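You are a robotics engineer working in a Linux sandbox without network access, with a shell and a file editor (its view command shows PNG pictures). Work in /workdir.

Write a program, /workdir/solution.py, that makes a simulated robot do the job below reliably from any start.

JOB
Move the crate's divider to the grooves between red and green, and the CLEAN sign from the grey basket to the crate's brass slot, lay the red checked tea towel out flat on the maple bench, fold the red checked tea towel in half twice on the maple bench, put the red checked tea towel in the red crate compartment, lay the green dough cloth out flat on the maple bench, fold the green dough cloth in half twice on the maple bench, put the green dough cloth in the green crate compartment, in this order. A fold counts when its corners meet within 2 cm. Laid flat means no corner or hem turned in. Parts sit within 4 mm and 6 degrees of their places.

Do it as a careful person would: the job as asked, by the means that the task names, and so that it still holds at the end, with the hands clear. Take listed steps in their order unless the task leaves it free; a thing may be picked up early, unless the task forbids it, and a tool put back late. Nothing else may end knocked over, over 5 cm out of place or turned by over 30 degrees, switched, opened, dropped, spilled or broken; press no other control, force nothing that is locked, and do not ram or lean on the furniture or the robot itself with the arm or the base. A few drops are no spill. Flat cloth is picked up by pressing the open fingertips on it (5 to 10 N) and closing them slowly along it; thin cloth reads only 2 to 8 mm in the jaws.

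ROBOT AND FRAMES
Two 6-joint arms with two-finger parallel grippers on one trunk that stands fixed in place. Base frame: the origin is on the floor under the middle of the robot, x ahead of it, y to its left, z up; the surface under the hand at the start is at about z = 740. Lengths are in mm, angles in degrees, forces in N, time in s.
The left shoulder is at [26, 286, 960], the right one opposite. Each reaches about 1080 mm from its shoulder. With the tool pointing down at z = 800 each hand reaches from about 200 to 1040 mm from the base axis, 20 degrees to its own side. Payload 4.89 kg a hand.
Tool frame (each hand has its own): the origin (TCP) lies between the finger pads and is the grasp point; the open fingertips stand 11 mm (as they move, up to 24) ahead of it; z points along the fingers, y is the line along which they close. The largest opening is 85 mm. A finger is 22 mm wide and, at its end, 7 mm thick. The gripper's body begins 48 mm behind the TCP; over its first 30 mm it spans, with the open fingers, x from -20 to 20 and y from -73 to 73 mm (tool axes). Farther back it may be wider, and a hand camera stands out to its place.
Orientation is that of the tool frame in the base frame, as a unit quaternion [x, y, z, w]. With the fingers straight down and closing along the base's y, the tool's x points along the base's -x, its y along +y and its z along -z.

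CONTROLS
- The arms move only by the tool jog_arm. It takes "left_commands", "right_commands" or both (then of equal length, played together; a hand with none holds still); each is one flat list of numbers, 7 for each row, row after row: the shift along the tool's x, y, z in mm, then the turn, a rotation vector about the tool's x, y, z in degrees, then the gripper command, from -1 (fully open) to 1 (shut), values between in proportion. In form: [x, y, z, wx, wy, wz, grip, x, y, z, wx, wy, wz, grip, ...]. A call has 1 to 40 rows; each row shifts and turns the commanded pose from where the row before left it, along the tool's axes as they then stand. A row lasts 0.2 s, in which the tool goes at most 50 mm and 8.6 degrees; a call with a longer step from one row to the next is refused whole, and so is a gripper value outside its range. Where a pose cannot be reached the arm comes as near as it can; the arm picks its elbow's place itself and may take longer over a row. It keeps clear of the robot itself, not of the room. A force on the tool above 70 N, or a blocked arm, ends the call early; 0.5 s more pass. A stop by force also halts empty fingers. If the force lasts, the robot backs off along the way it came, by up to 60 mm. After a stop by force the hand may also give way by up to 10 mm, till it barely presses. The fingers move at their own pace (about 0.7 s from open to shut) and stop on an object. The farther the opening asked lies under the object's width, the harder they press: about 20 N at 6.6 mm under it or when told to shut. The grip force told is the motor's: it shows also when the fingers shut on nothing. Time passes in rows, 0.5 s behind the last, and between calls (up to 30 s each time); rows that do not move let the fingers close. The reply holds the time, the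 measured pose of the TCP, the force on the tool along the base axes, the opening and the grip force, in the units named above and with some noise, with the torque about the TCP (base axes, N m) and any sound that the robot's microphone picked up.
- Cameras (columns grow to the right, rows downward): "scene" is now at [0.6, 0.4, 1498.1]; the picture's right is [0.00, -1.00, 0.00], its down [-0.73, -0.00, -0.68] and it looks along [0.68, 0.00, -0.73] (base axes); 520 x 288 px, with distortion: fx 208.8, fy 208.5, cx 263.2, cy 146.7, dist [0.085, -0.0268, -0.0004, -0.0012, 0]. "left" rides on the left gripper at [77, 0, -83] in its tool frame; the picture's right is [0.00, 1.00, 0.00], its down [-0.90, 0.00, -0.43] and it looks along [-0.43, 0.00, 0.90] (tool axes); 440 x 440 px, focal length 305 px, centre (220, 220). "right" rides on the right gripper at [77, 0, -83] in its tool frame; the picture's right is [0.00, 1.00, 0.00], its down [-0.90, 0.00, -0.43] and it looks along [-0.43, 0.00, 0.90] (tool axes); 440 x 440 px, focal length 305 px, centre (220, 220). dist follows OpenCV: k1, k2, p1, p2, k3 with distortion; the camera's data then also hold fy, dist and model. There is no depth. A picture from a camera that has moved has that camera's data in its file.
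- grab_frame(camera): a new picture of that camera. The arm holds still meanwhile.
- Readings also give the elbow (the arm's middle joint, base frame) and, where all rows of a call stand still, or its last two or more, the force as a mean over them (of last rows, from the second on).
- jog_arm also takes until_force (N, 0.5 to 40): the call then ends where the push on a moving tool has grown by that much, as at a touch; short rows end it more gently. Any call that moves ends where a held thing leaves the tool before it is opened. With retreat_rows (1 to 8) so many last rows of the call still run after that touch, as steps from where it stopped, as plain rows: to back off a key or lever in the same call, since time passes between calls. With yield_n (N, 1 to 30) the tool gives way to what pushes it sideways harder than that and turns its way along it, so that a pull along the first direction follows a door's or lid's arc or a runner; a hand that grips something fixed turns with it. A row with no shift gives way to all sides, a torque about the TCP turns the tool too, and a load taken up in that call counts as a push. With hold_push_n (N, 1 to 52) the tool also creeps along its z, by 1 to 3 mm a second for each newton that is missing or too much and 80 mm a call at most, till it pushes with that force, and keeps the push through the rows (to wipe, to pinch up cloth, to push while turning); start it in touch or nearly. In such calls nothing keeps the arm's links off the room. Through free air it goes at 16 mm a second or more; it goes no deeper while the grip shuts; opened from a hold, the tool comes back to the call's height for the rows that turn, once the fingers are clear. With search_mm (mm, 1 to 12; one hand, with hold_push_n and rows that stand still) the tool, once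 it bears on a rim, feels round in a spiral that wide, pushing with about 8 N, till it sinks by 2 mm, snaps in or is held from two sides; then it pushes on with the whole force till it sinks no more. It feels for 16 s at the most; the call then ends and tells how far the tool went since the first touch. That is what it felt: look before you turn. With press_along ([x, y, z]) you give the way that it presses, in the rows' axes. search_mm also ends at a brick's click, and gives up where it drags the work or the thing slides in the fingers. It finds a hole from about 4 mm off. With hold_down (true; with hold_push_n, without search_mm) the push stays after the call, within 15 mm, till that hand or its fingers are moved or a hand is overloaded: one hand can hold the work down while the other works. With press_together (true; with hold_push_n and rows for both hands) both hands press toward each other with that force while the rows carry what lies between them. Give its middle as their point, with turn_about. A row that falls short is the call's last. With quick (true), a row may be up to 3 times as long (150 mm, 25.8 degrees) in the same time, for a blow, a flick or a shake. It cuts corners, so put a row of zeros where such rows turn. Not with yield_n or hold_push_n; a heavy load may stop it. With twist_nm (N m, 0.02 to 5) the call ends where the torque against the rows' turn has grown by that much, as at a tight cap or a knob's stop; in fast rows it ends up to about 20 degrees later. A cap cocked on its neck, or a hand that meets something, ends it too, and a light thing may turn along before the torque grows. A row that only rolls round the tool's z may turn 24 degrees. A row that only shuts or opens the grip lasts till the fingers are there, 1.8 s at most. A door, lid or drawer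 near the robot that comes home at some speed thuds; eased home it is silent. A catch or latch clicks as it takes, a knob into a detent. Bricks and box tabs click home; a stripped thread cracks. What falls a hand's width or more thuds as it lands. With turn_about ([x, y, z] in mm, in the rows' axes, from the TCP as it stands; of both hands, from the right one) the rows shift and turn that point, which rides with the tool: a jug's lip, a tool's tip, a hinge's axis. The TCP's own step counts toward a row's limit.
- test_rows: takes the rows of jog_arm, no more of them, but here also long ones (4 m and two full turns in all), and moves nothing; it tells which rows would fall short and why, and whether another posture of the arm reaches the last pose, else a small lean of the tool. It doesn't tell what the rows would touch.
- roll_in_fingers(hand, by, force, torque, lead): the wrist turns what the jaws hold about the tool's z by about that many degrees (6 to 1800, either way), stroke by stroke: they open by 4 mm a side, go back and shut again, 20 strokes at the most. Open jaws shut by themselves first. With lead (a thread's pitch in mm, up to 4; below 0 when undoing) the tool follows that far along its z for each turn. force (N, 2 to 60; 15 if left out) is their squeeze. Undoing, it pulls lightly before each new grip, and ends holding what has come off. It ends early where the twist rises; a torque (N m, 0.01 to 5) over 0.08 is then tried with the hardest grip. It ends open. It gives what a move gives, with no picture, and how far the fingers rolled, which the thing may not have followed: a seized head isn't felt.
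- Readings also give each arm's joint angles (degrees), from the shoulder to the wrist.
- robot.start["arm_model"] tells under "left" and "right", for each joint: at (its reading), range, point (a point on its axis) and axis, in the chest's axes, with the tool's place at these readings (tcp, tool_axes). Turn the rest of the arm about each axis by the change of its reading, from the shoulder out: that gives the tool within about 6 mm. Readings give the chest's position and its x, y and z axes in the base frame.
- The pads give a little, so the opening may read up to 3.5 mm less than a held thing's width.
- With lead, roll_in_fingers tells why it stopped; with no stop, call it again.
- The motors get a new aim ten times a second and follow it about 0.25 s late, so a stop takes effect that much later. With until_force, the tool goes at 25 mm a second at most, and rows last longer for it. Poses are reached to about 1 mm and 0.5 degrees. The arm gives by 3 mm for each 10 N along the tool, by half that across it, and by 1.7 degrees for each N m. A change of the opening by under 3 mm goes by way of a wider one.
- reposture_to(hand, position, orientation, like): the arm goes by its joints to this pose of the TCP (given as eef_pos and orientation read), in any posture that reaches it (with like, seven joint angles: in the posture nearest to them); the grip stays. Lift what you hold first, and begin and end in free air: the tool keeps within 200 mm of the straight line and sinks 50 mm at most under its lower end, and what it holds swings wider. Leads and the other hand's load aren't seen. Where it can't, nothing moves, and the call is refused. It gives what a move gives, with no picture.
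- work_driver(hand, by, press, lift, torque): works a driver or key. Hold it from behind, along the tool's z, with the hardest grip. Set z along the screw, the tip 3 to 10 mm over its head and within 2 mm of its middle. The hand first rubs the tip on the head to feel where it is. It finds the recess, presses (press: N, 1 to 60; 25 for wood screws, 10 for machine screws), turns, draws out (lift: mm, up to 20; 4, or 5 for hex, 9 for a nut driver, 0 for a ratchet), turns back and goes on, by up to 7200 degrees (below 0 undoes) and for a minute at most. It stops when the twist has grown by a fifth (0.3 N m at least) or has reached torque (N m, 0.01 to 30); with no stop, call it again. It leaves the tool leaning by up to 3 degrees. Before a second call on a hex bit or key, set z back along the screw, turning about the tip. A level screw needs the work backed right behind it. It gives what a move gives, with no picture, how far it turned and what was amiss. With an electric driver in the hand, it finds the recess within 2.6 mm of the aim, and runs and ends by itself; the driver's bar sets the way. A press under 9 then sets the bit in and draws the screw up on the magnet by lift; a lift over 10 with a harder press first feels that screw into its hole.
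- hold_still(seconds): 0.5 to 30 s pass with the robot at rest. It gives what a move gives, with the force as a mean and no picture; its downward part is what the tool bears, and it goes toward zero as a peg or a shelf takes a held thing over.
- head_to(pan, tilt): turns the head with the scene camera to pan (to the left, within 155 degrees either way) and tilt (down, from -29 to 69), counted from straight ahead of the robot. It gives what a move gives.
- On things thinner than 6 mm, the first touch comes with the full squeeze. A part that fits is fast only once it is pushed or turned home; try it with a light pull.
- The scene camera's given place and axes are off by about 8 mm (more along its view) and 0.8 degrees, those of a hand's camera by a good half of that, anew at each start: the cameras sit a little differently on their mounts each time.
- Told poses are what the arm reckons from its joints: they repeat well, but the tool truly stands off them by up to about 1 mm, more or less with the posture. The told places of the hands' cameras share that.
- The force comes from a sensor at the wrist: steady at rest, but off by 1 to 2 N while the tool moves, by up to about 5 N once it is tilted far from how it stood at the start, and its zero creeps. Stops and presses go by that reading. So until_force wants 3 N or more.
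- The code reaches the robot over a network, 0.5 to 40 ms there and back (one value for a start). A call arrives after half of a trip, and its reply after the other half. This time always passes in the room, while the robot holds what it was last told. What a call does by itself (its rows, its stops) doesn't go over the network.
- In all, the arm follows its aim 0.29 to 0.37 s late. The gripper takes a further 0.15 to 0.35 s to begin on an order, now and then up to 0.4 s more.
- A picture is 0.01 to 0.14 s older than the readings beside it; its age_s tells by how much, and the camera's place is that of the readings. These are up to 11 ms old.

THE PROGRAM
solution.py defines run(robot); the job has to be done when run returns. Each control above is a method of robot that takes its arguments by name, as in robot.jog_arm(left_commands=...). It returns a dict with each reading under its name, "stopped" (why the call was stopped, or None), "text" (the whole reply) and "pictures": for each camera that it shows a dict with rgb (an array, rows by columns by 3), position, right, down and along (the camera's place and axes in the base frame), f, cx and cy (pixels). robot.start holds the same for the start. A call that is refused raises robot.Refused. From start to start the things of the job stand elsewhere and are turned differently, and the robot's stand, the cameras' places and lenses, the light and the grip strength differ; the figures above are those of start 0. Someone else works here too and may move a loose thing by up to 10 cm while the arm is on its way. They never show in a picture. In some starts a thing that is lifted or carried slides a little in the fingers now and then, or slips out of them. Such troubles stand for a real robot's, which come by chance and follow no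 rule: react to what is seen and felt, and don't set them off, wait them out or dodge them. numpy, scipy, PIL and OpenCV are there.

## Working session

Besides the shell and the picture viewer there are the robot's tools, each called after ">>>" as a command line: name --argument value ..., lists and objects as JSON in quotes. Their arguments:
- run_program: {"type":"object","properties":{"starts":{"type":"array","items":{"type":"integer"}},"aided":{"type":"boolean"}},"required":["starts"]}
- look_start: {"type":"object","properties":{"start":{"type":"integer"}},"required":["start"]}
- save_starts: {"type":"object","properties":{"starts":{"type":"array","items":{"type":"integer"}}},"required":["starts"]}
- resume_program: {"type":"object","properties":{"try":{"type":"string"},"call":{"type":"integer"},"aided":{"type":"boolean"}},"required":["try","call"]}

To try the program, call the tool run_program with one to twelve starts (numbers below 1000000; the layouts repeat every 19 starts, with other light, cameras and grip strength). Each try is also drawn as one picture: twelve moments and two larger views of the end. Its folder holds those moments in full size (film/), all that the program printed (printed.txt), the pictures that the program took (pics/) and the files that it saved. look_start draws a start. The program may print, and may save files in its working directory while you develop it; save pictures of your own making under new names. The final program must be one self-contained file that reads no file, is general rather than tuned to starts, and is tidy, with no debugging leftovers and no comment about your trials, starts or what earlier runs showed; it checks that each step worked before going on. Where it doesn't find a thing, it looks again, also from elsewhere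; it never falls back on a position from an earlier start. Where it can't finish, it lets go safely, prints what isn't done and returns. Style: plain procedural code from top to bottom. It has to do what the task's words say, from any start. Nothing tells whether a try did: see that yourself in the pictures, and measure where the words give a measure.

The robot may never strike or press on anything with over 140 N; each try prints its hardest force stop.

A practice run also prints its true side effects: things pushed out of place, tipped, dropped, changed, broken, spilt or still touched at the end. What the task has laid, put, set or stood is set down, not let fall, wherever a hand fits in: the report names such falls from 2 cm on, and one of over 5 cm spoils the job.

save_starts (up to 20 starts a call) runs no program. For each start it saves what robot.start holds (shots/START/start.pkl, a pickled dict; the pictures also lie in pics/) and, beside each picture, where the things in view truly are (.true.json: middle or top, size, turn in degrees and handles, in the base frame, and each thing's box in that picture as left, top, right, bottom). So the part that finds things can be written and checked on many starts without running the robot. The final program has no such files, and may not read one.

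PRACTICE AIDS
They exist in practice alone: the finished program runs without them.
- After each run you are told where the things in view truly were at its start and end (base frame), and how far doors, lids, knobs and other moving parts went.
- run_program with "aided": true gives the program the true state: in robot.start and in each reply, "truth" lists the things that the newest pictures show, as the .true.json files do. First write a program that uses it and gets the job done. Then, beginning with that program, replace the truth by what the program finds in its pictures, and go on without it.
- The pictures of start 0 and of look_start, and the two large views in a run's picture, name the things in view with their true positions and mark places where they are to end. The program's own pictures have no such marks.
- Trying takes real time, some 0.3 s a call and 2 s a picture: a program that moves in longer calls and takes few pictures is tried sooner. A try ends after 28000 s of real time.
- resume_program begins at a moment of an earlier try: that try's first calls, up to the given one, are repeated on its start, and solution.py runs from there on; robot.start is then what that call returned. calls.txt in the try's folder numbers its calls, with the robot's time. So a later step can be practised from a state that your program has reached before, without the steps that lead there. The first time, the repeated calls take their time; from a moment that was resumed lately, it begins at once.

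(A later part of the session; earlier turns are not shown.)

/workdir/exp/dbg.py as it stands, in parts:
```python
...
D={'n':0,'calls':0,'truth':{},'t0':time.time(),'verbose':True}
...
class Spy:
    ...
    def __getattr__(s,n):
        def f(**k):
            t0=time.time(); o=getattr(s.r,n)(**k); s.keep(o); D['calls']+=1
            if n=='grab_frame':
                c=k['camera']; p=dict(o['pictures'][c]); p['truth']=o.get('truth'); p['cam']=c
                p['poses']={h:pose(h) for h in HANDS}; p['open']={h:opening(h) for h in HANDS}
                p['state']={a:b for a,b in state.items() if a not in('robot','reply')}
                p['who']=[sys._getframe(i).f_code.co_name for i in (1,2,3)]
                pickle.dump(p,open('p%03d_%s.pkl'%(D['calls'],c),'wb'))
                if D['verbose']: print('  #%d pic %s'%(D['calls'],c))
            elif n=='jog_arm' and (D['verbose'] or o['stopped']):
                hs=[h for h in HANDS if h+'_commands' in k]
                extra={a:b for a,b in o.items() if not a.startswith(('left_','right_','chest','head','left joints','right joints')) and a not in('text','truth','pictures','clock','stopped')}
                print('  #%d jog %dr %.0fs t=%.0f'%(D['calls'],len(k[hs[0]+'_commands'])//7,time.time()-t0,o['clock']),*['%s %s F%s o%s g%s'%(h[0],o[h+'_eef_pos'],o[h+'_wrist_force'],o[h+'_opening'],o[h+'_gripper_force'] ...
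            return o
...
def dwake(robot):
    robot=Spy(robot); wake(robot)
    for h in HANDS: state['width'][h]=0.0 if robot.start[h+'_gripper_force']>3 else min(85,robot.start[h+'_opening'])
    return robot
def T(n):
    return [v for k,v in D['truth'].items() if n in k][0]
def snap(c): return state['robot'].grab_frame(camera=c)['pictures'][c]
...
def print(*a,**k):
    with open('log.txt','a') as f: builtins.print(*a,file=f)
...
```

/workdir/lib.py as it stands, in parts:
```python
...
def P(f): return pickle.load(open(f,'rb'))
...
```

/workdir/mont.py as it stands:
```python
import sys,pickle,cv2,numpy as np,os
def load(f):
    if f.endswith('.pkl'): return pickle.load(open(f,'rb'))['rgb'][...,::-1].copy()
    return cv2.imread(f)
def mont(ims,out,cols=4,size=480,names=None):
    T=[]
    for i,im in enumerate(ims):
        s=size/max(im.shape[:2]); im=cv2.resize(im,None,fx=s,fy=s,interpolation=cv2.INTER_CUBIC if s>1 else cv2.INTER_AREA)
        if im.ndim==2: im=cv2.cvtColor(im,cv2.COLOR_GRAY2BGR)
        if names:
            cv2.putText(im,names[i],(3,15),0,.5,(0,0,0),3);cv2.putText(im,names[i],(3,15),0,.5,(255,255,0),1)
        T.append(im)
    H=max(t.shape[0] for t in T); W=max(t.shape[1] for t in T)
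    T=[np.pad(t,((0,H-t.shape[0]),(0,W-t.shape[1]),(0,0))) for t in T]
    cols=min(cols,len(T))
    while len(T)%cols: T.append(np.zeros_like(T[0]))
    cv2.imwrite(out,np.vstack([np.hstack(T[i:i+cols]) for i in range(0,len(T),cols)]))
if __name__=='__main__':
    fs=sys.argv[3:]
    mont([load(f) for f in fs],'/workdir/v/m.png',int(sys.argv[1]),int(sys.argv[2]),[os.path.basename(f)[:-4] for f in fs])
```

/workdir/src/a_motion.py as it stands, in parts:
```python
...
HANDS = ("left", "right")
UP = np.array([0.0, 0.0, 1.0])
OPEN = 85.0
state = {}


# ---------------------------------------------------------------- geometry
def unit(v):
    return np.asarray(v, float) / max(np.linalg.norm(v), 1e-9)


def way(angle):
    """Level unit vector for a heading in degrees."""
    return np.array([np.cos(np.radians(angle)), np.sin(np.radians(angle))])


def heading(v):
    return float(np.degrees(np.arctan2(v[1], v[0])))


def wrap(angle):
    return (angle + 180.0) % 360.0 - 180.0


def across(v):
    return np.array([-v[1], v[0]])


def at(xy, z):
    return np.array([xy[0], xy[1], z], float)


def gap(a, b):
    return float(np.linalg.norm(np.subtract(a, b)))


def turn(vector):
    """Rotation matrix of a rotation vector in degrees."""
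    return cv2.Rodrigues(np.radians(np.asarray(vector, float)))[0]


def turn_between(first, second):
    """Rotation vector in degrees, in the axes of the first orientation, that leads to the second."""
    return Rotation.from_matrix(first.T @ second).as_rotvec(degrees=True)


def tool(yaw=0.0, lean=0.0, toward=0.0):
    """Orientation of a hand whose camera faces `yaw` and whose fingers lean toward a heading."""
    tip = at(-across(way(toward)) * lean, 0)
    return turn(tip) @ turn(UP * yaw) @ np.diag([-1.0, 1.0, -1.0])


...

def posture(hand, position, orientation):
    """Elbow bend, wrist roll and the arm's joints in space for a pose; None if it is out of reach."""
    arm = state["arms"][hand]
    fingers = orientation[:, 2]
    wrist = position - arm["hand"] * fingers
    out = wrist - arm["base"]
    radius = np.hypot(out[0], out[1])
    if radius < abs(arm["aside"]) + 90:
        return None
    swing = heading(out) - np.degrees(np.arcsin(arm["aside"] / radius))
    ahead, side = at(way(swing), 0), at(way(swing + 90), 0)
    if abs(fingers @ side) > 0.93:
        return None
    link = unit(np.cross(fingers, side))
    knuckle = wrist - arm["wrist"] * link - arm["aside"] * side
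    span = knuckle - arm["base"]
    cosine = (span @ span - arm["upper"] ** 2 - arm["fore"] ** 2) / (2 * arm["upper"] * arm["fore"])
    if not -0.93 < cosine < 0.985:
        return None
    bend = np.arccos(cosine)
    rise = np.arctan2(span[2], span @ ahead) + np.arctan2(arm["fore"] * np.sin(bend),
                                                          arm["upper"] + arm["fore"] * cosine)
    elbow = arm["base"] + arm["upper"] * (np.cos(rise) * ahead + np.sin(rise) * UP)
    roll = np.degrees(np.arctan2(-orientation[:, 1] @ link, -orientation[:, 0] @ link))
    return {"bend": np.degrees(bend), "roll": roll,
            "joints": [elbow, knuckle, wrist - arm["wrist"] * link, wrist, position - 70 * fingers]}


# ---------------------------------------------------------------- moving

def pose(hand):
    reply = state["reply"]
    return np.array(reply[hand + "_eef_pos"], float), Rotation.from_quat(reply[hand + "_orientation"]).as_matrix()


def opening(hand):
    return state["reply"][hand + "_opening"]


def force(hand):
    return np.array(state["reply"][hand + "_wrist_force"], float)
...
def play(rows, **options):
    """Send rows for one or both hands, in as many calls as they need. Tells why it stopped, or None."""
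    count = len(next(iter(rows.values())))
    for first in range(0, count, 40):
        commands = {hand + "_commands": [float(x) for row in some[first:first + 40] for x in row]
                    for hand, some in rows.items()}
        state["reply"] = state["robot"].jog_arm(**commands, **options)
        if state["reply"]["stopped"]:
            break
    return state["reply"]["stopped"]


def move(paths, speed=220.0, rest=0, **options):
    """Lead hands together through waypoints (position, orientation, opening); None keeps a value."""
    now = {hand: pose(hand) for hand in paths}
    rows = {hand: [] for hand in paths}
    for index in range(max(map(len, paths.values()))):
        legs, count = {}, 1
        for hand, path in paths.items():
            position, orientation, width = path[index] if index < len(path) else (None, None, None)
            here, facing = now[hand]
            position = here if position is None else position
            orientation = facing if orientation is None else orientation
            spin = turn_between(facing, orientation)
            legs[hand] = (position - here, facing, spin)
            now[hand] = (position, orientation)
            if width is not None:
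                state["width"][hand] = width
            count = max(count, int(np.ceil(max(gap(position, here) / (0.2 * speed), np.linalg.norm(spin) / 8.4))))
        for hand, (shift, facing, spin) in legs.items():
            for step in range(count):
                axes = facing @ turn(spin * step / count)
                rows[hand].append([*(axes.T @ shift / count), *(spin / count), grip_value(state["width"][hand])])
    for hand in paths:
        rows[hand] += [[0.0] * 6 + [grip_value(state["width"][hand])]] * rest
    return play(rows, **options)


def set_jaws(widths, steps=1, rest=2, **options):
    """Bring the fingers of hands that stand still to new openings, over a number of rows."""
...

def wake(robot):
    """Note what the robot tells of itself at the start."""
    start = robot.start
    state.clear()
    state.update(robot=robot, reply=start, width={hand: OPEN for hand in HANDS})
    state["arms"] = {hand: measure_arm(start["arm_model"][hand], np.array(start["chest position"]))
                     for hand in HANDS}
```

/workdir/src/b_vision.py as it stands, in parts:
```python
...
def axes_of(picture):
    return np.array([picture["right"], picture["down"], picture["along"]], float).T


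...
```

View /workdir/v/m.png

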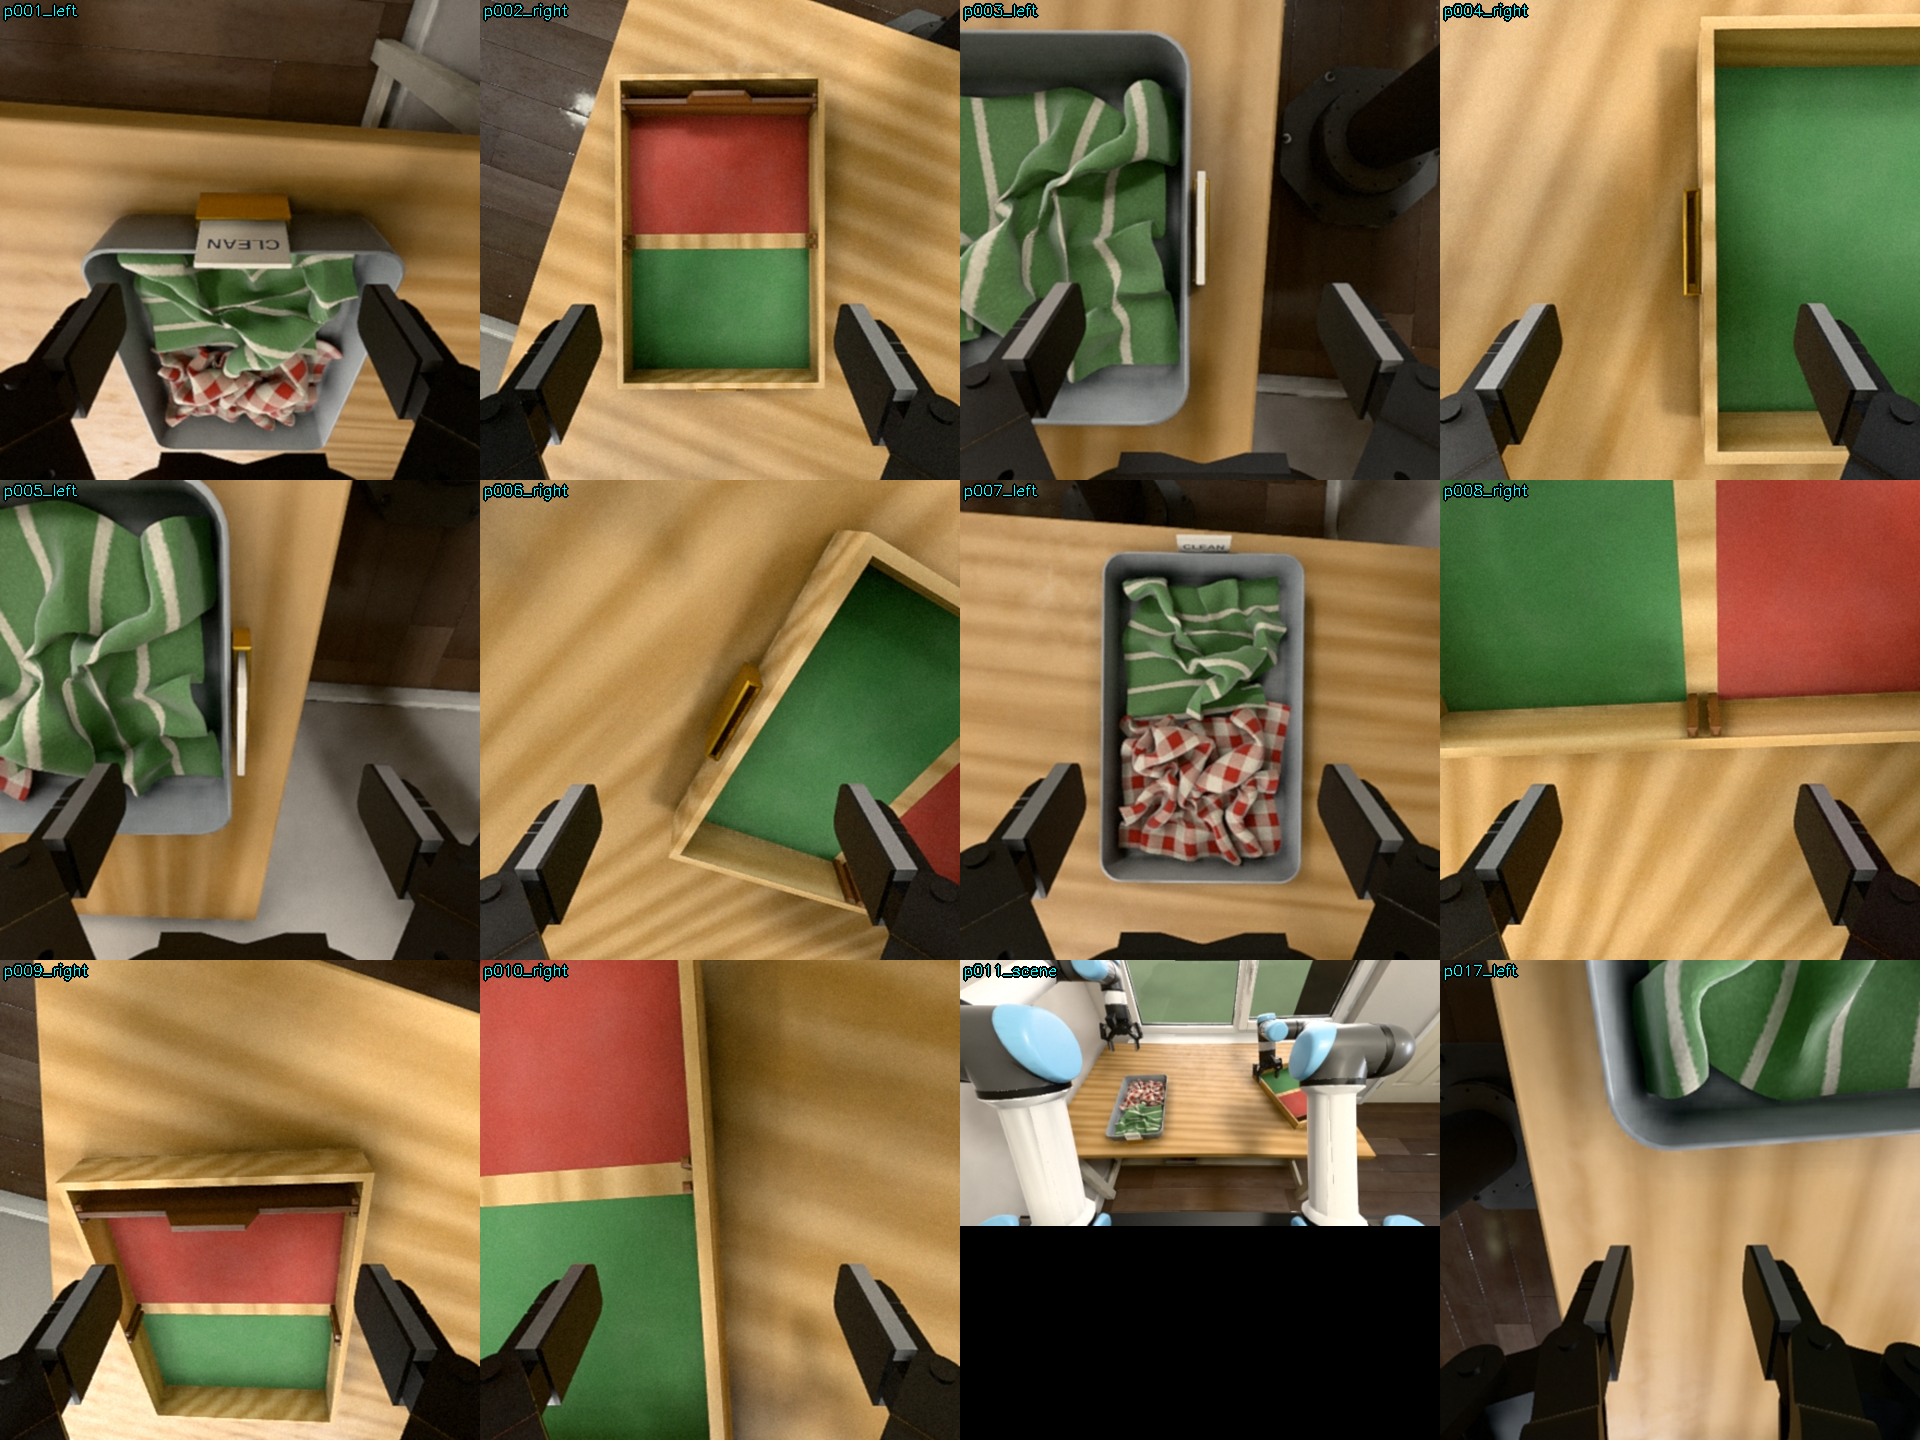

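```bash
cd /workdir; python3 - <<'E'
exec(open('lib.py').read())
S=list(range(20))
mont([P('shots/%d/start.pkl'%s)['pictures']['scene']['rgb'][...,::-1].copy() for s in S],'v/m.png',4,480,[str(s) for s in S])
E
```

```text
(no output)
```

View /workdir/v/m.png

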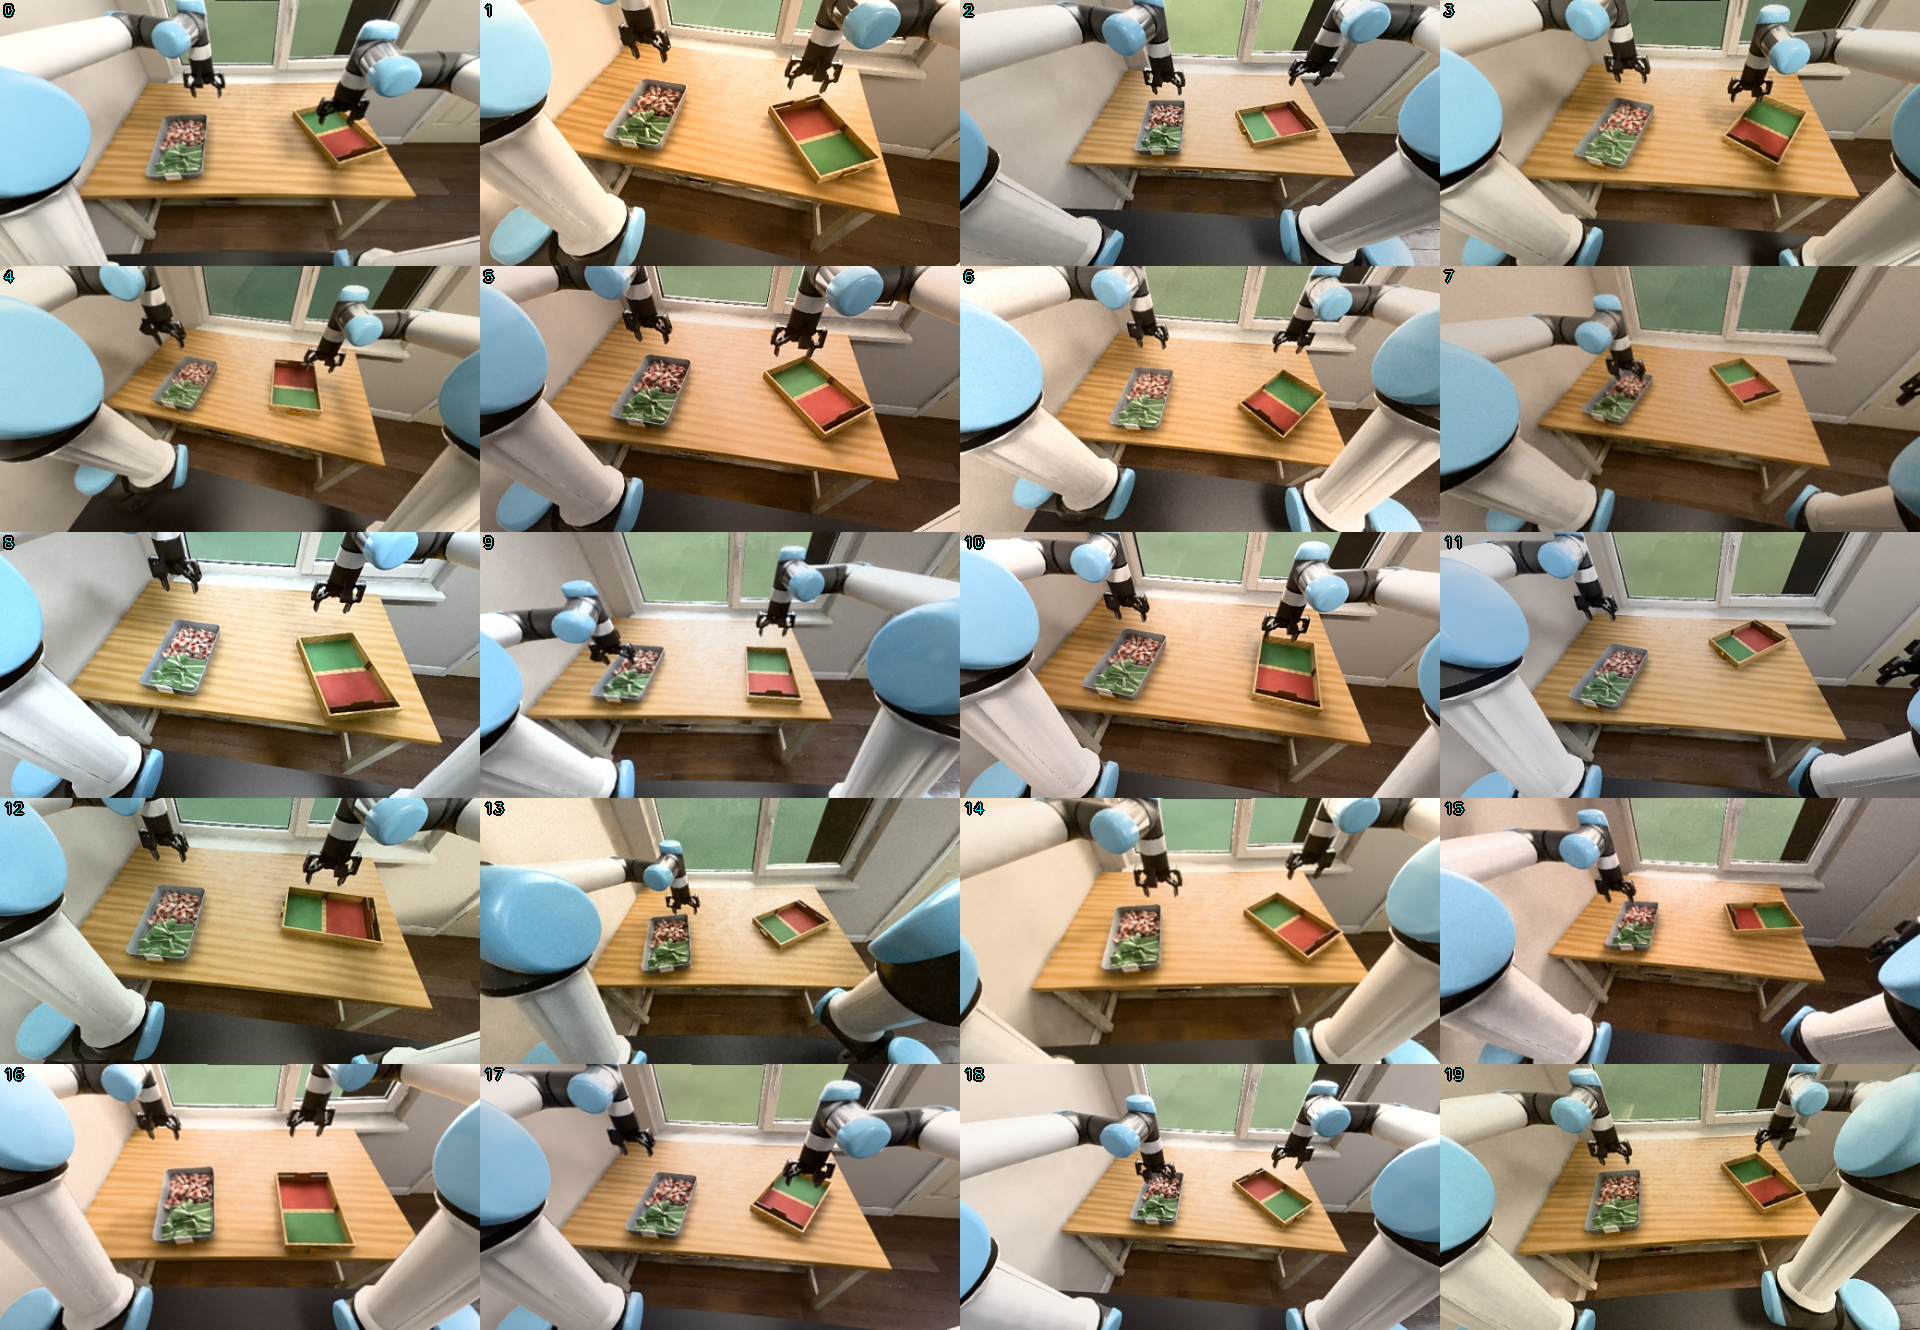

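```bash
cd /workdir; mkdir -p old; cp -r src exp old/; python3 - <<'E'
s=open('src/a_motion.py').read()
a=s.index('def posture('); b=s.index('# ---------------------------------------------------------------- moving')
s=s[:a]+'''def posture(hand, position, orientation):
    """The arm's joints in space for a pose, its wrist roll, and how many mm of reach it has to spare."""
    arm = state["arms"][hand]
    fingers = orientation[:, 2]
    wrist = position - arm["hand"] * fingers
    out = wrist - arm["base"]
    radius = np.hypot(out[0], out[1])
    swing = heading(out) - np.degrees(np.arcsin(np.clip(arm["aside"] / radius, -1, 1)))
    ahead, side = at(way(swing), 0), at(way(swing + 90), 0)
    link = unit(ahead * -fingers[2] + UP * (fingers @ ahead))
    knuckle = wrist - arm["wrist"] * link - arm["aside"] * side
    span = knuckle - arm["base"]
    length = np.linalg.norm(span)
    rise = np.arctan2(span[2], span @ ahead) + np.arccos(
        np.clip((arm["upper"] ** 2 + length ** 2 - arm["fore"] ** 2) / (2 * arm["upper"] * length), -1, 1))
    elbow = arm["base"] + arm["upper"] * (np.cos(rise) * ahead + np.sin(rise) * UP)
    roll = np.degrees(np.arctan2(-orientation[:, 1] @ link, -orientation[:, 0] @ link))
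    spare = min(arm["upper"] + arm["fore"] - 8 - length, length - 180, radius - abs(arm["aside"]) - 90,
                (168 - abs(roll)) * 5, (0.9 - abs(fingers @ side)) * 1000)
    return {"spare": spare, "roll": roll,
            "joints": [elbow, knuckle, wrist - arm["wrist"] * link, wrist, position - 70 * fingers]}


def spare(hand, position, orientation):
    return posture(hand, position, orientation)["spare"]


def bearing(hand, xy):
    """Heading from the arm's base to a place."""
    return heading(np.asarray(xy)[:2] - state["arms"][hand]["base"][:2])


def sweep(hand, start, goal, count):
    """Poses from one pose to another, along which the wrist rolls the way that its range allows."""
    rolls = [posture(hand, *end)["roll"] for end in (start, goal)]
    poses = []
    for part in np.linspace(0, 1, count + 1)[1:]:
        position = start[0] + (goal[0] - start[0]) * part
        fingers = unit(start[1][:, 2] + (goal[1][:, 2] - start[1][:, 2]) * part)
        facing = tool(0, np.degrees(np.arccos(-fingers[2])), heading(fingers))
        excess = posture(hand, position, facing)["roll"] - (rolls[0] + (rolls[1] - rolls[0]) * part)
        poses.append((position, facing @ turn(UP * excess)))
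    return poses


'''+s[b:]
a=s.index('def wake(')
s=s[:a]+'''def travel(goals, width=None, then=None, height=CLEAR, rest=0):
    """Take hands through free air to poses (position, orientation), and on through further waypoints."""
    ends, count = {}, 1
    for hand, (position, orientation) in goals.items():
        here, facing = pose(hand)
        ends[hand] = (at(here, max(here[2], height)), facing), (at(position, max(position[2], height)), orientation)
        turns = [facing] + [facing for _, facing in sweep(hand, *ends[hand], 6)]
        spin = 6 * max(np.linalg.norm(turn_between(a, b)) for a, b in zip(turns, turns[1:]))
        count = max(count, int(np.ceil(max(spin / 8.1, gap(ends[hand][0][0], ends[hand][1][0]) / 47))))
    paths = {hand: [(*ends[hand][0], None)] + [(*step, width) for step in sweep(hand, *ends[hand], count) + [goal]]
             + (then[hand] if then else []) for hand, goal in goals.items()}
    return move(paths, rest=rest)


def parked(hand):
    return at((430, 400 if hand == "left" else -400), 1130), tool()


'''+s[a:]
s=s.replace('def move(paths, speed=220.0','def move(paths, speed=240.0')
s=s.replace("OPEN = 85.0\n","OPEN = 85.0\nBENCH = 740.0\nCLEAR = 880.0\n")
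s=s.replace("legs, count = {}, 1\n","legs, count = {}, 0\n")
s=s.replace("""            if width is not None:
                state["width"][hand] = width
            count = max(count, int(np.ceil(max(gap(position, here) / (0.2 * speed), np.linalg.norm(spin) / 8.4))))""","""            if width is not None and width != state["width"][hand]:
                state["width"][hand], count = width, max(count, 1)
            need = max(gap(position, here) / (0.2 * speed), np.linalg.norm(spin) / 8.4)
            count = max(count, int(np.ceil(need - 1e-3)))""")
s=s.replace('''    count = len(next(iter(rows.values())))
    for first in range(0, count, 40):''','''    for first in range(0, max(map(len, rows.values())), 40):''')
s=s.replace('''        if state["reply"]["stopped"]:
            break
    return state["reply"]["stopped"]''','''        if state["reply"]["stopped"]:
            return state["reply"]["stopped"]
    return None''')
s=s.replace('''def turn(vector):''','''def world(place, points):
    """Base coordinates of level points given in the axes of a place (x, y, heading)."""
    return place[:2] + np.asarray(points, float) @ np.array([way(place[2]), way(place[2] + 90)])


def local(place, points):
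    return (np.asarray(points, float) - place[:2]) @ np.array([way(place[2]), way(place[2] + 90)]).T


def turn(vector):''')
open('src/a_motion.py','w').write(s)
s=open('src/b_vision.py').read()
s=s.rstrip()+'''


def remounted(picture, error):
    """The picture with its camera shifted and turned in its own axes."""
    axes = axes_of(picture)
    right, down, along = (axes @ turn(error[3:])).T
    return {**picture, "position": picture["position"] + axes @ error[:3], "right": right, "down": down, "along": along}


def photo(camera):
    return remounted(state["robot"].grab_frame(camera=camera)["pictures"][camera], state["mounts"][camera])


def viewpoint(hand, target, distance, yaw=None):
    """Pose from which a hand's camera sees a point clear of the fingers, as steeply as the arm allows."""
    outward = bearing(hand, target)
    yaw = outward if yaw is None else yaw
    for tilt in range(0, 61, 5):
        orientation = turn(at(-across(way(outward)) * tilt, 0)) @ tool(yaw, -17, yaw)
        position = target - orientation @ (CAMERA + distance * unit([-0.29, 0, 0.96]))
        if spare(hand, position, orientation) > 12:
            break
    return position, orientation


def look(hand, target, distance, yaw=None):
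    travel({hand: viewpoint(hand, target, distance, yaw)}, OPEN, rest=1)
    return photo(hand)
'''
open('src/b_vision.py','w').write(s)
s=open('src/a_motion.py').read()
s=s.replace("CLEAR = 880.0\n","CLEAR = 880.0\nCAMERA = np.array([77.0, 0.0, -83.0])\n")
s=s.replace('''width={hand: OPEN for hand in HANDS})''','''width={hand: OPEN for hand in HANDS},
                 mounts={camera: np.zeros(6) for camera in (*HANDS, "scene")})''')
open('src/a_motion.py','w').write(s)
d=open('exp/dbg.py').read()
d=d.replace("(D['verbose'] or o['stopped']):","(D['verbose'] or o['stopped'] or any('reach' in a for a in o)):")
open('exp/dbg.py','w').write(d)
E
cat > mk.sh <<'E'
#!/bin/bash
cd /workdir; cat src/*.py exp/dbg.py exp/$1.py > solution.py; python3 -m pyflakes solution.py 2>/dev/null | grep undefined; python3 -c "import ast;ast.parse(open('solution.py').read())"
E
cat > exp/e20.py <<'E'
def TP(n): t=T(n); return np.array([*t['centre'][:2],t['yaw']-90.])
def run(robot):
    robot=dwake(robot); D['verbose']=True
    travel({h:(at((600,s*400),1200),tool()) for h,s in (('left',1),('right',-1))},rest=1); snap('scene')
    b,c=TP('basket'),TP('linen crate')
    for dy,d in ((-75,480),(0,370),(75,430)):
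        travel({'left':viewpoint('left',at(b,770),d+40,bearing('left',b)+dy*.8),'right':viewpoint('right',at(c,750),d,bearing('right',c)+dy)},rest=1); snap('left'); snap('right')
    pb=world(b,(0,116)); db=np.array([0,60.]) if b[1]<400 else np.array([0,-100.])
    dc=np.array([-100.,0]) if c[0]>720 else np.array([80.,-60.])
    cands=[((u,s*125.5),0) for u in (-140,-100,-65,-30,30,65,100,140,165) for s in (1,-1)]+[((-197,v),90) for v in (-90,-45,0,45,90)]+[((197,v),90) for v in (-90,-50,50,90)]
    cands=[(world(c,q),c[2]+a) for q,a in cands]; cands=[(q,a if abs(wrap(a))<90 else a+180) for q,a in cands]
    pc,a=min([k for k in cands if min(spare('right',at(k[0]+e,800),tool(k[1])) for e in (0,dc))>0],key=lambda k:abs(across(unit(dc))@(k[0]-c[:2])))
    print('lever',across(unit(dc))@(pc-c[:2]),unit(dc)@(pc-c[:2]))
    travel({'left':(at(pb,850),tool(b[2]+180)),'right':(at(pc,850),tool(a))},34,then={'left':[(at(pb,802),None,None)],'right':[(at(pc,792),None,None)]})
    set_jaws({'left':0,'right':0},rest=0)
    move({'left':[(at(pb+db,802),None,None)],'right':[(at(pc+dc,792),None,None)]},speed=80)
    set_jaws({'left':34,'right':34},rest=0)
    travel({'left':viewpoint('left',at(b[:2]+db,770),430),'right':viewpoint('right',at(c[:2]+dc,750),430)},85,rest=1); snap('left'); snap('right')
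    print('## basket',TP('basket')-b-at(db,0),'crate',TP('linen crate')-c-at(dc,0))
E
./mk.sh e20; python3 - <<'E'
exec(open('/workdir/lib.py').read())
class R: pass
for s in (0,7,11,15):
    R.start=P('shots/%d/start.pkl'%s); wake(R)
    for h in HANDS: print(pose(h)[0],posture(h,*pose(h))['roll'],R.start[h+'_joint angles'][-1],spare(h,*pose(h)))
a=(at((600,-400),900),tool(150)); b=(at((700,-300),1000),tool(-120,20,30))
ps=sweep('right',a,b,5); print([round(posture('right',*p)['roll']) for p in ps],turn_between(ps[-1][1],b[1]))
E
```

```text
[ 628.4  134.8 1068.5] 14.492556255467392 14.4 180.4923990526197
[ 504.  -321.1 1041.5] 4.5803970977275235 -4.6 230.91844257657414
[ 536.8  322.9 1023.7] -4.460450690464463 -4.4 263.146772617101
[ 436.2 -562.4 1130.6] 40.25979567381838 -40.3 178.83568165628662
[ 661.4  392.2 1075. ] -10.211325175976945 -10.2 205.26111326144655
[ 430.8 -592.1 1032.7] 44.10180230350319 -44.0 184.54578316914467
[ 566.2  335.4 1062.1] -5.775046555797667 -5.8 284.3959270807826
[ 412.7 -598.7 1016. ] 46.649234617763625 -46.7 171.37588126964545
[107, 51, -5, -60, -116] [-0.  0.  0.]
```

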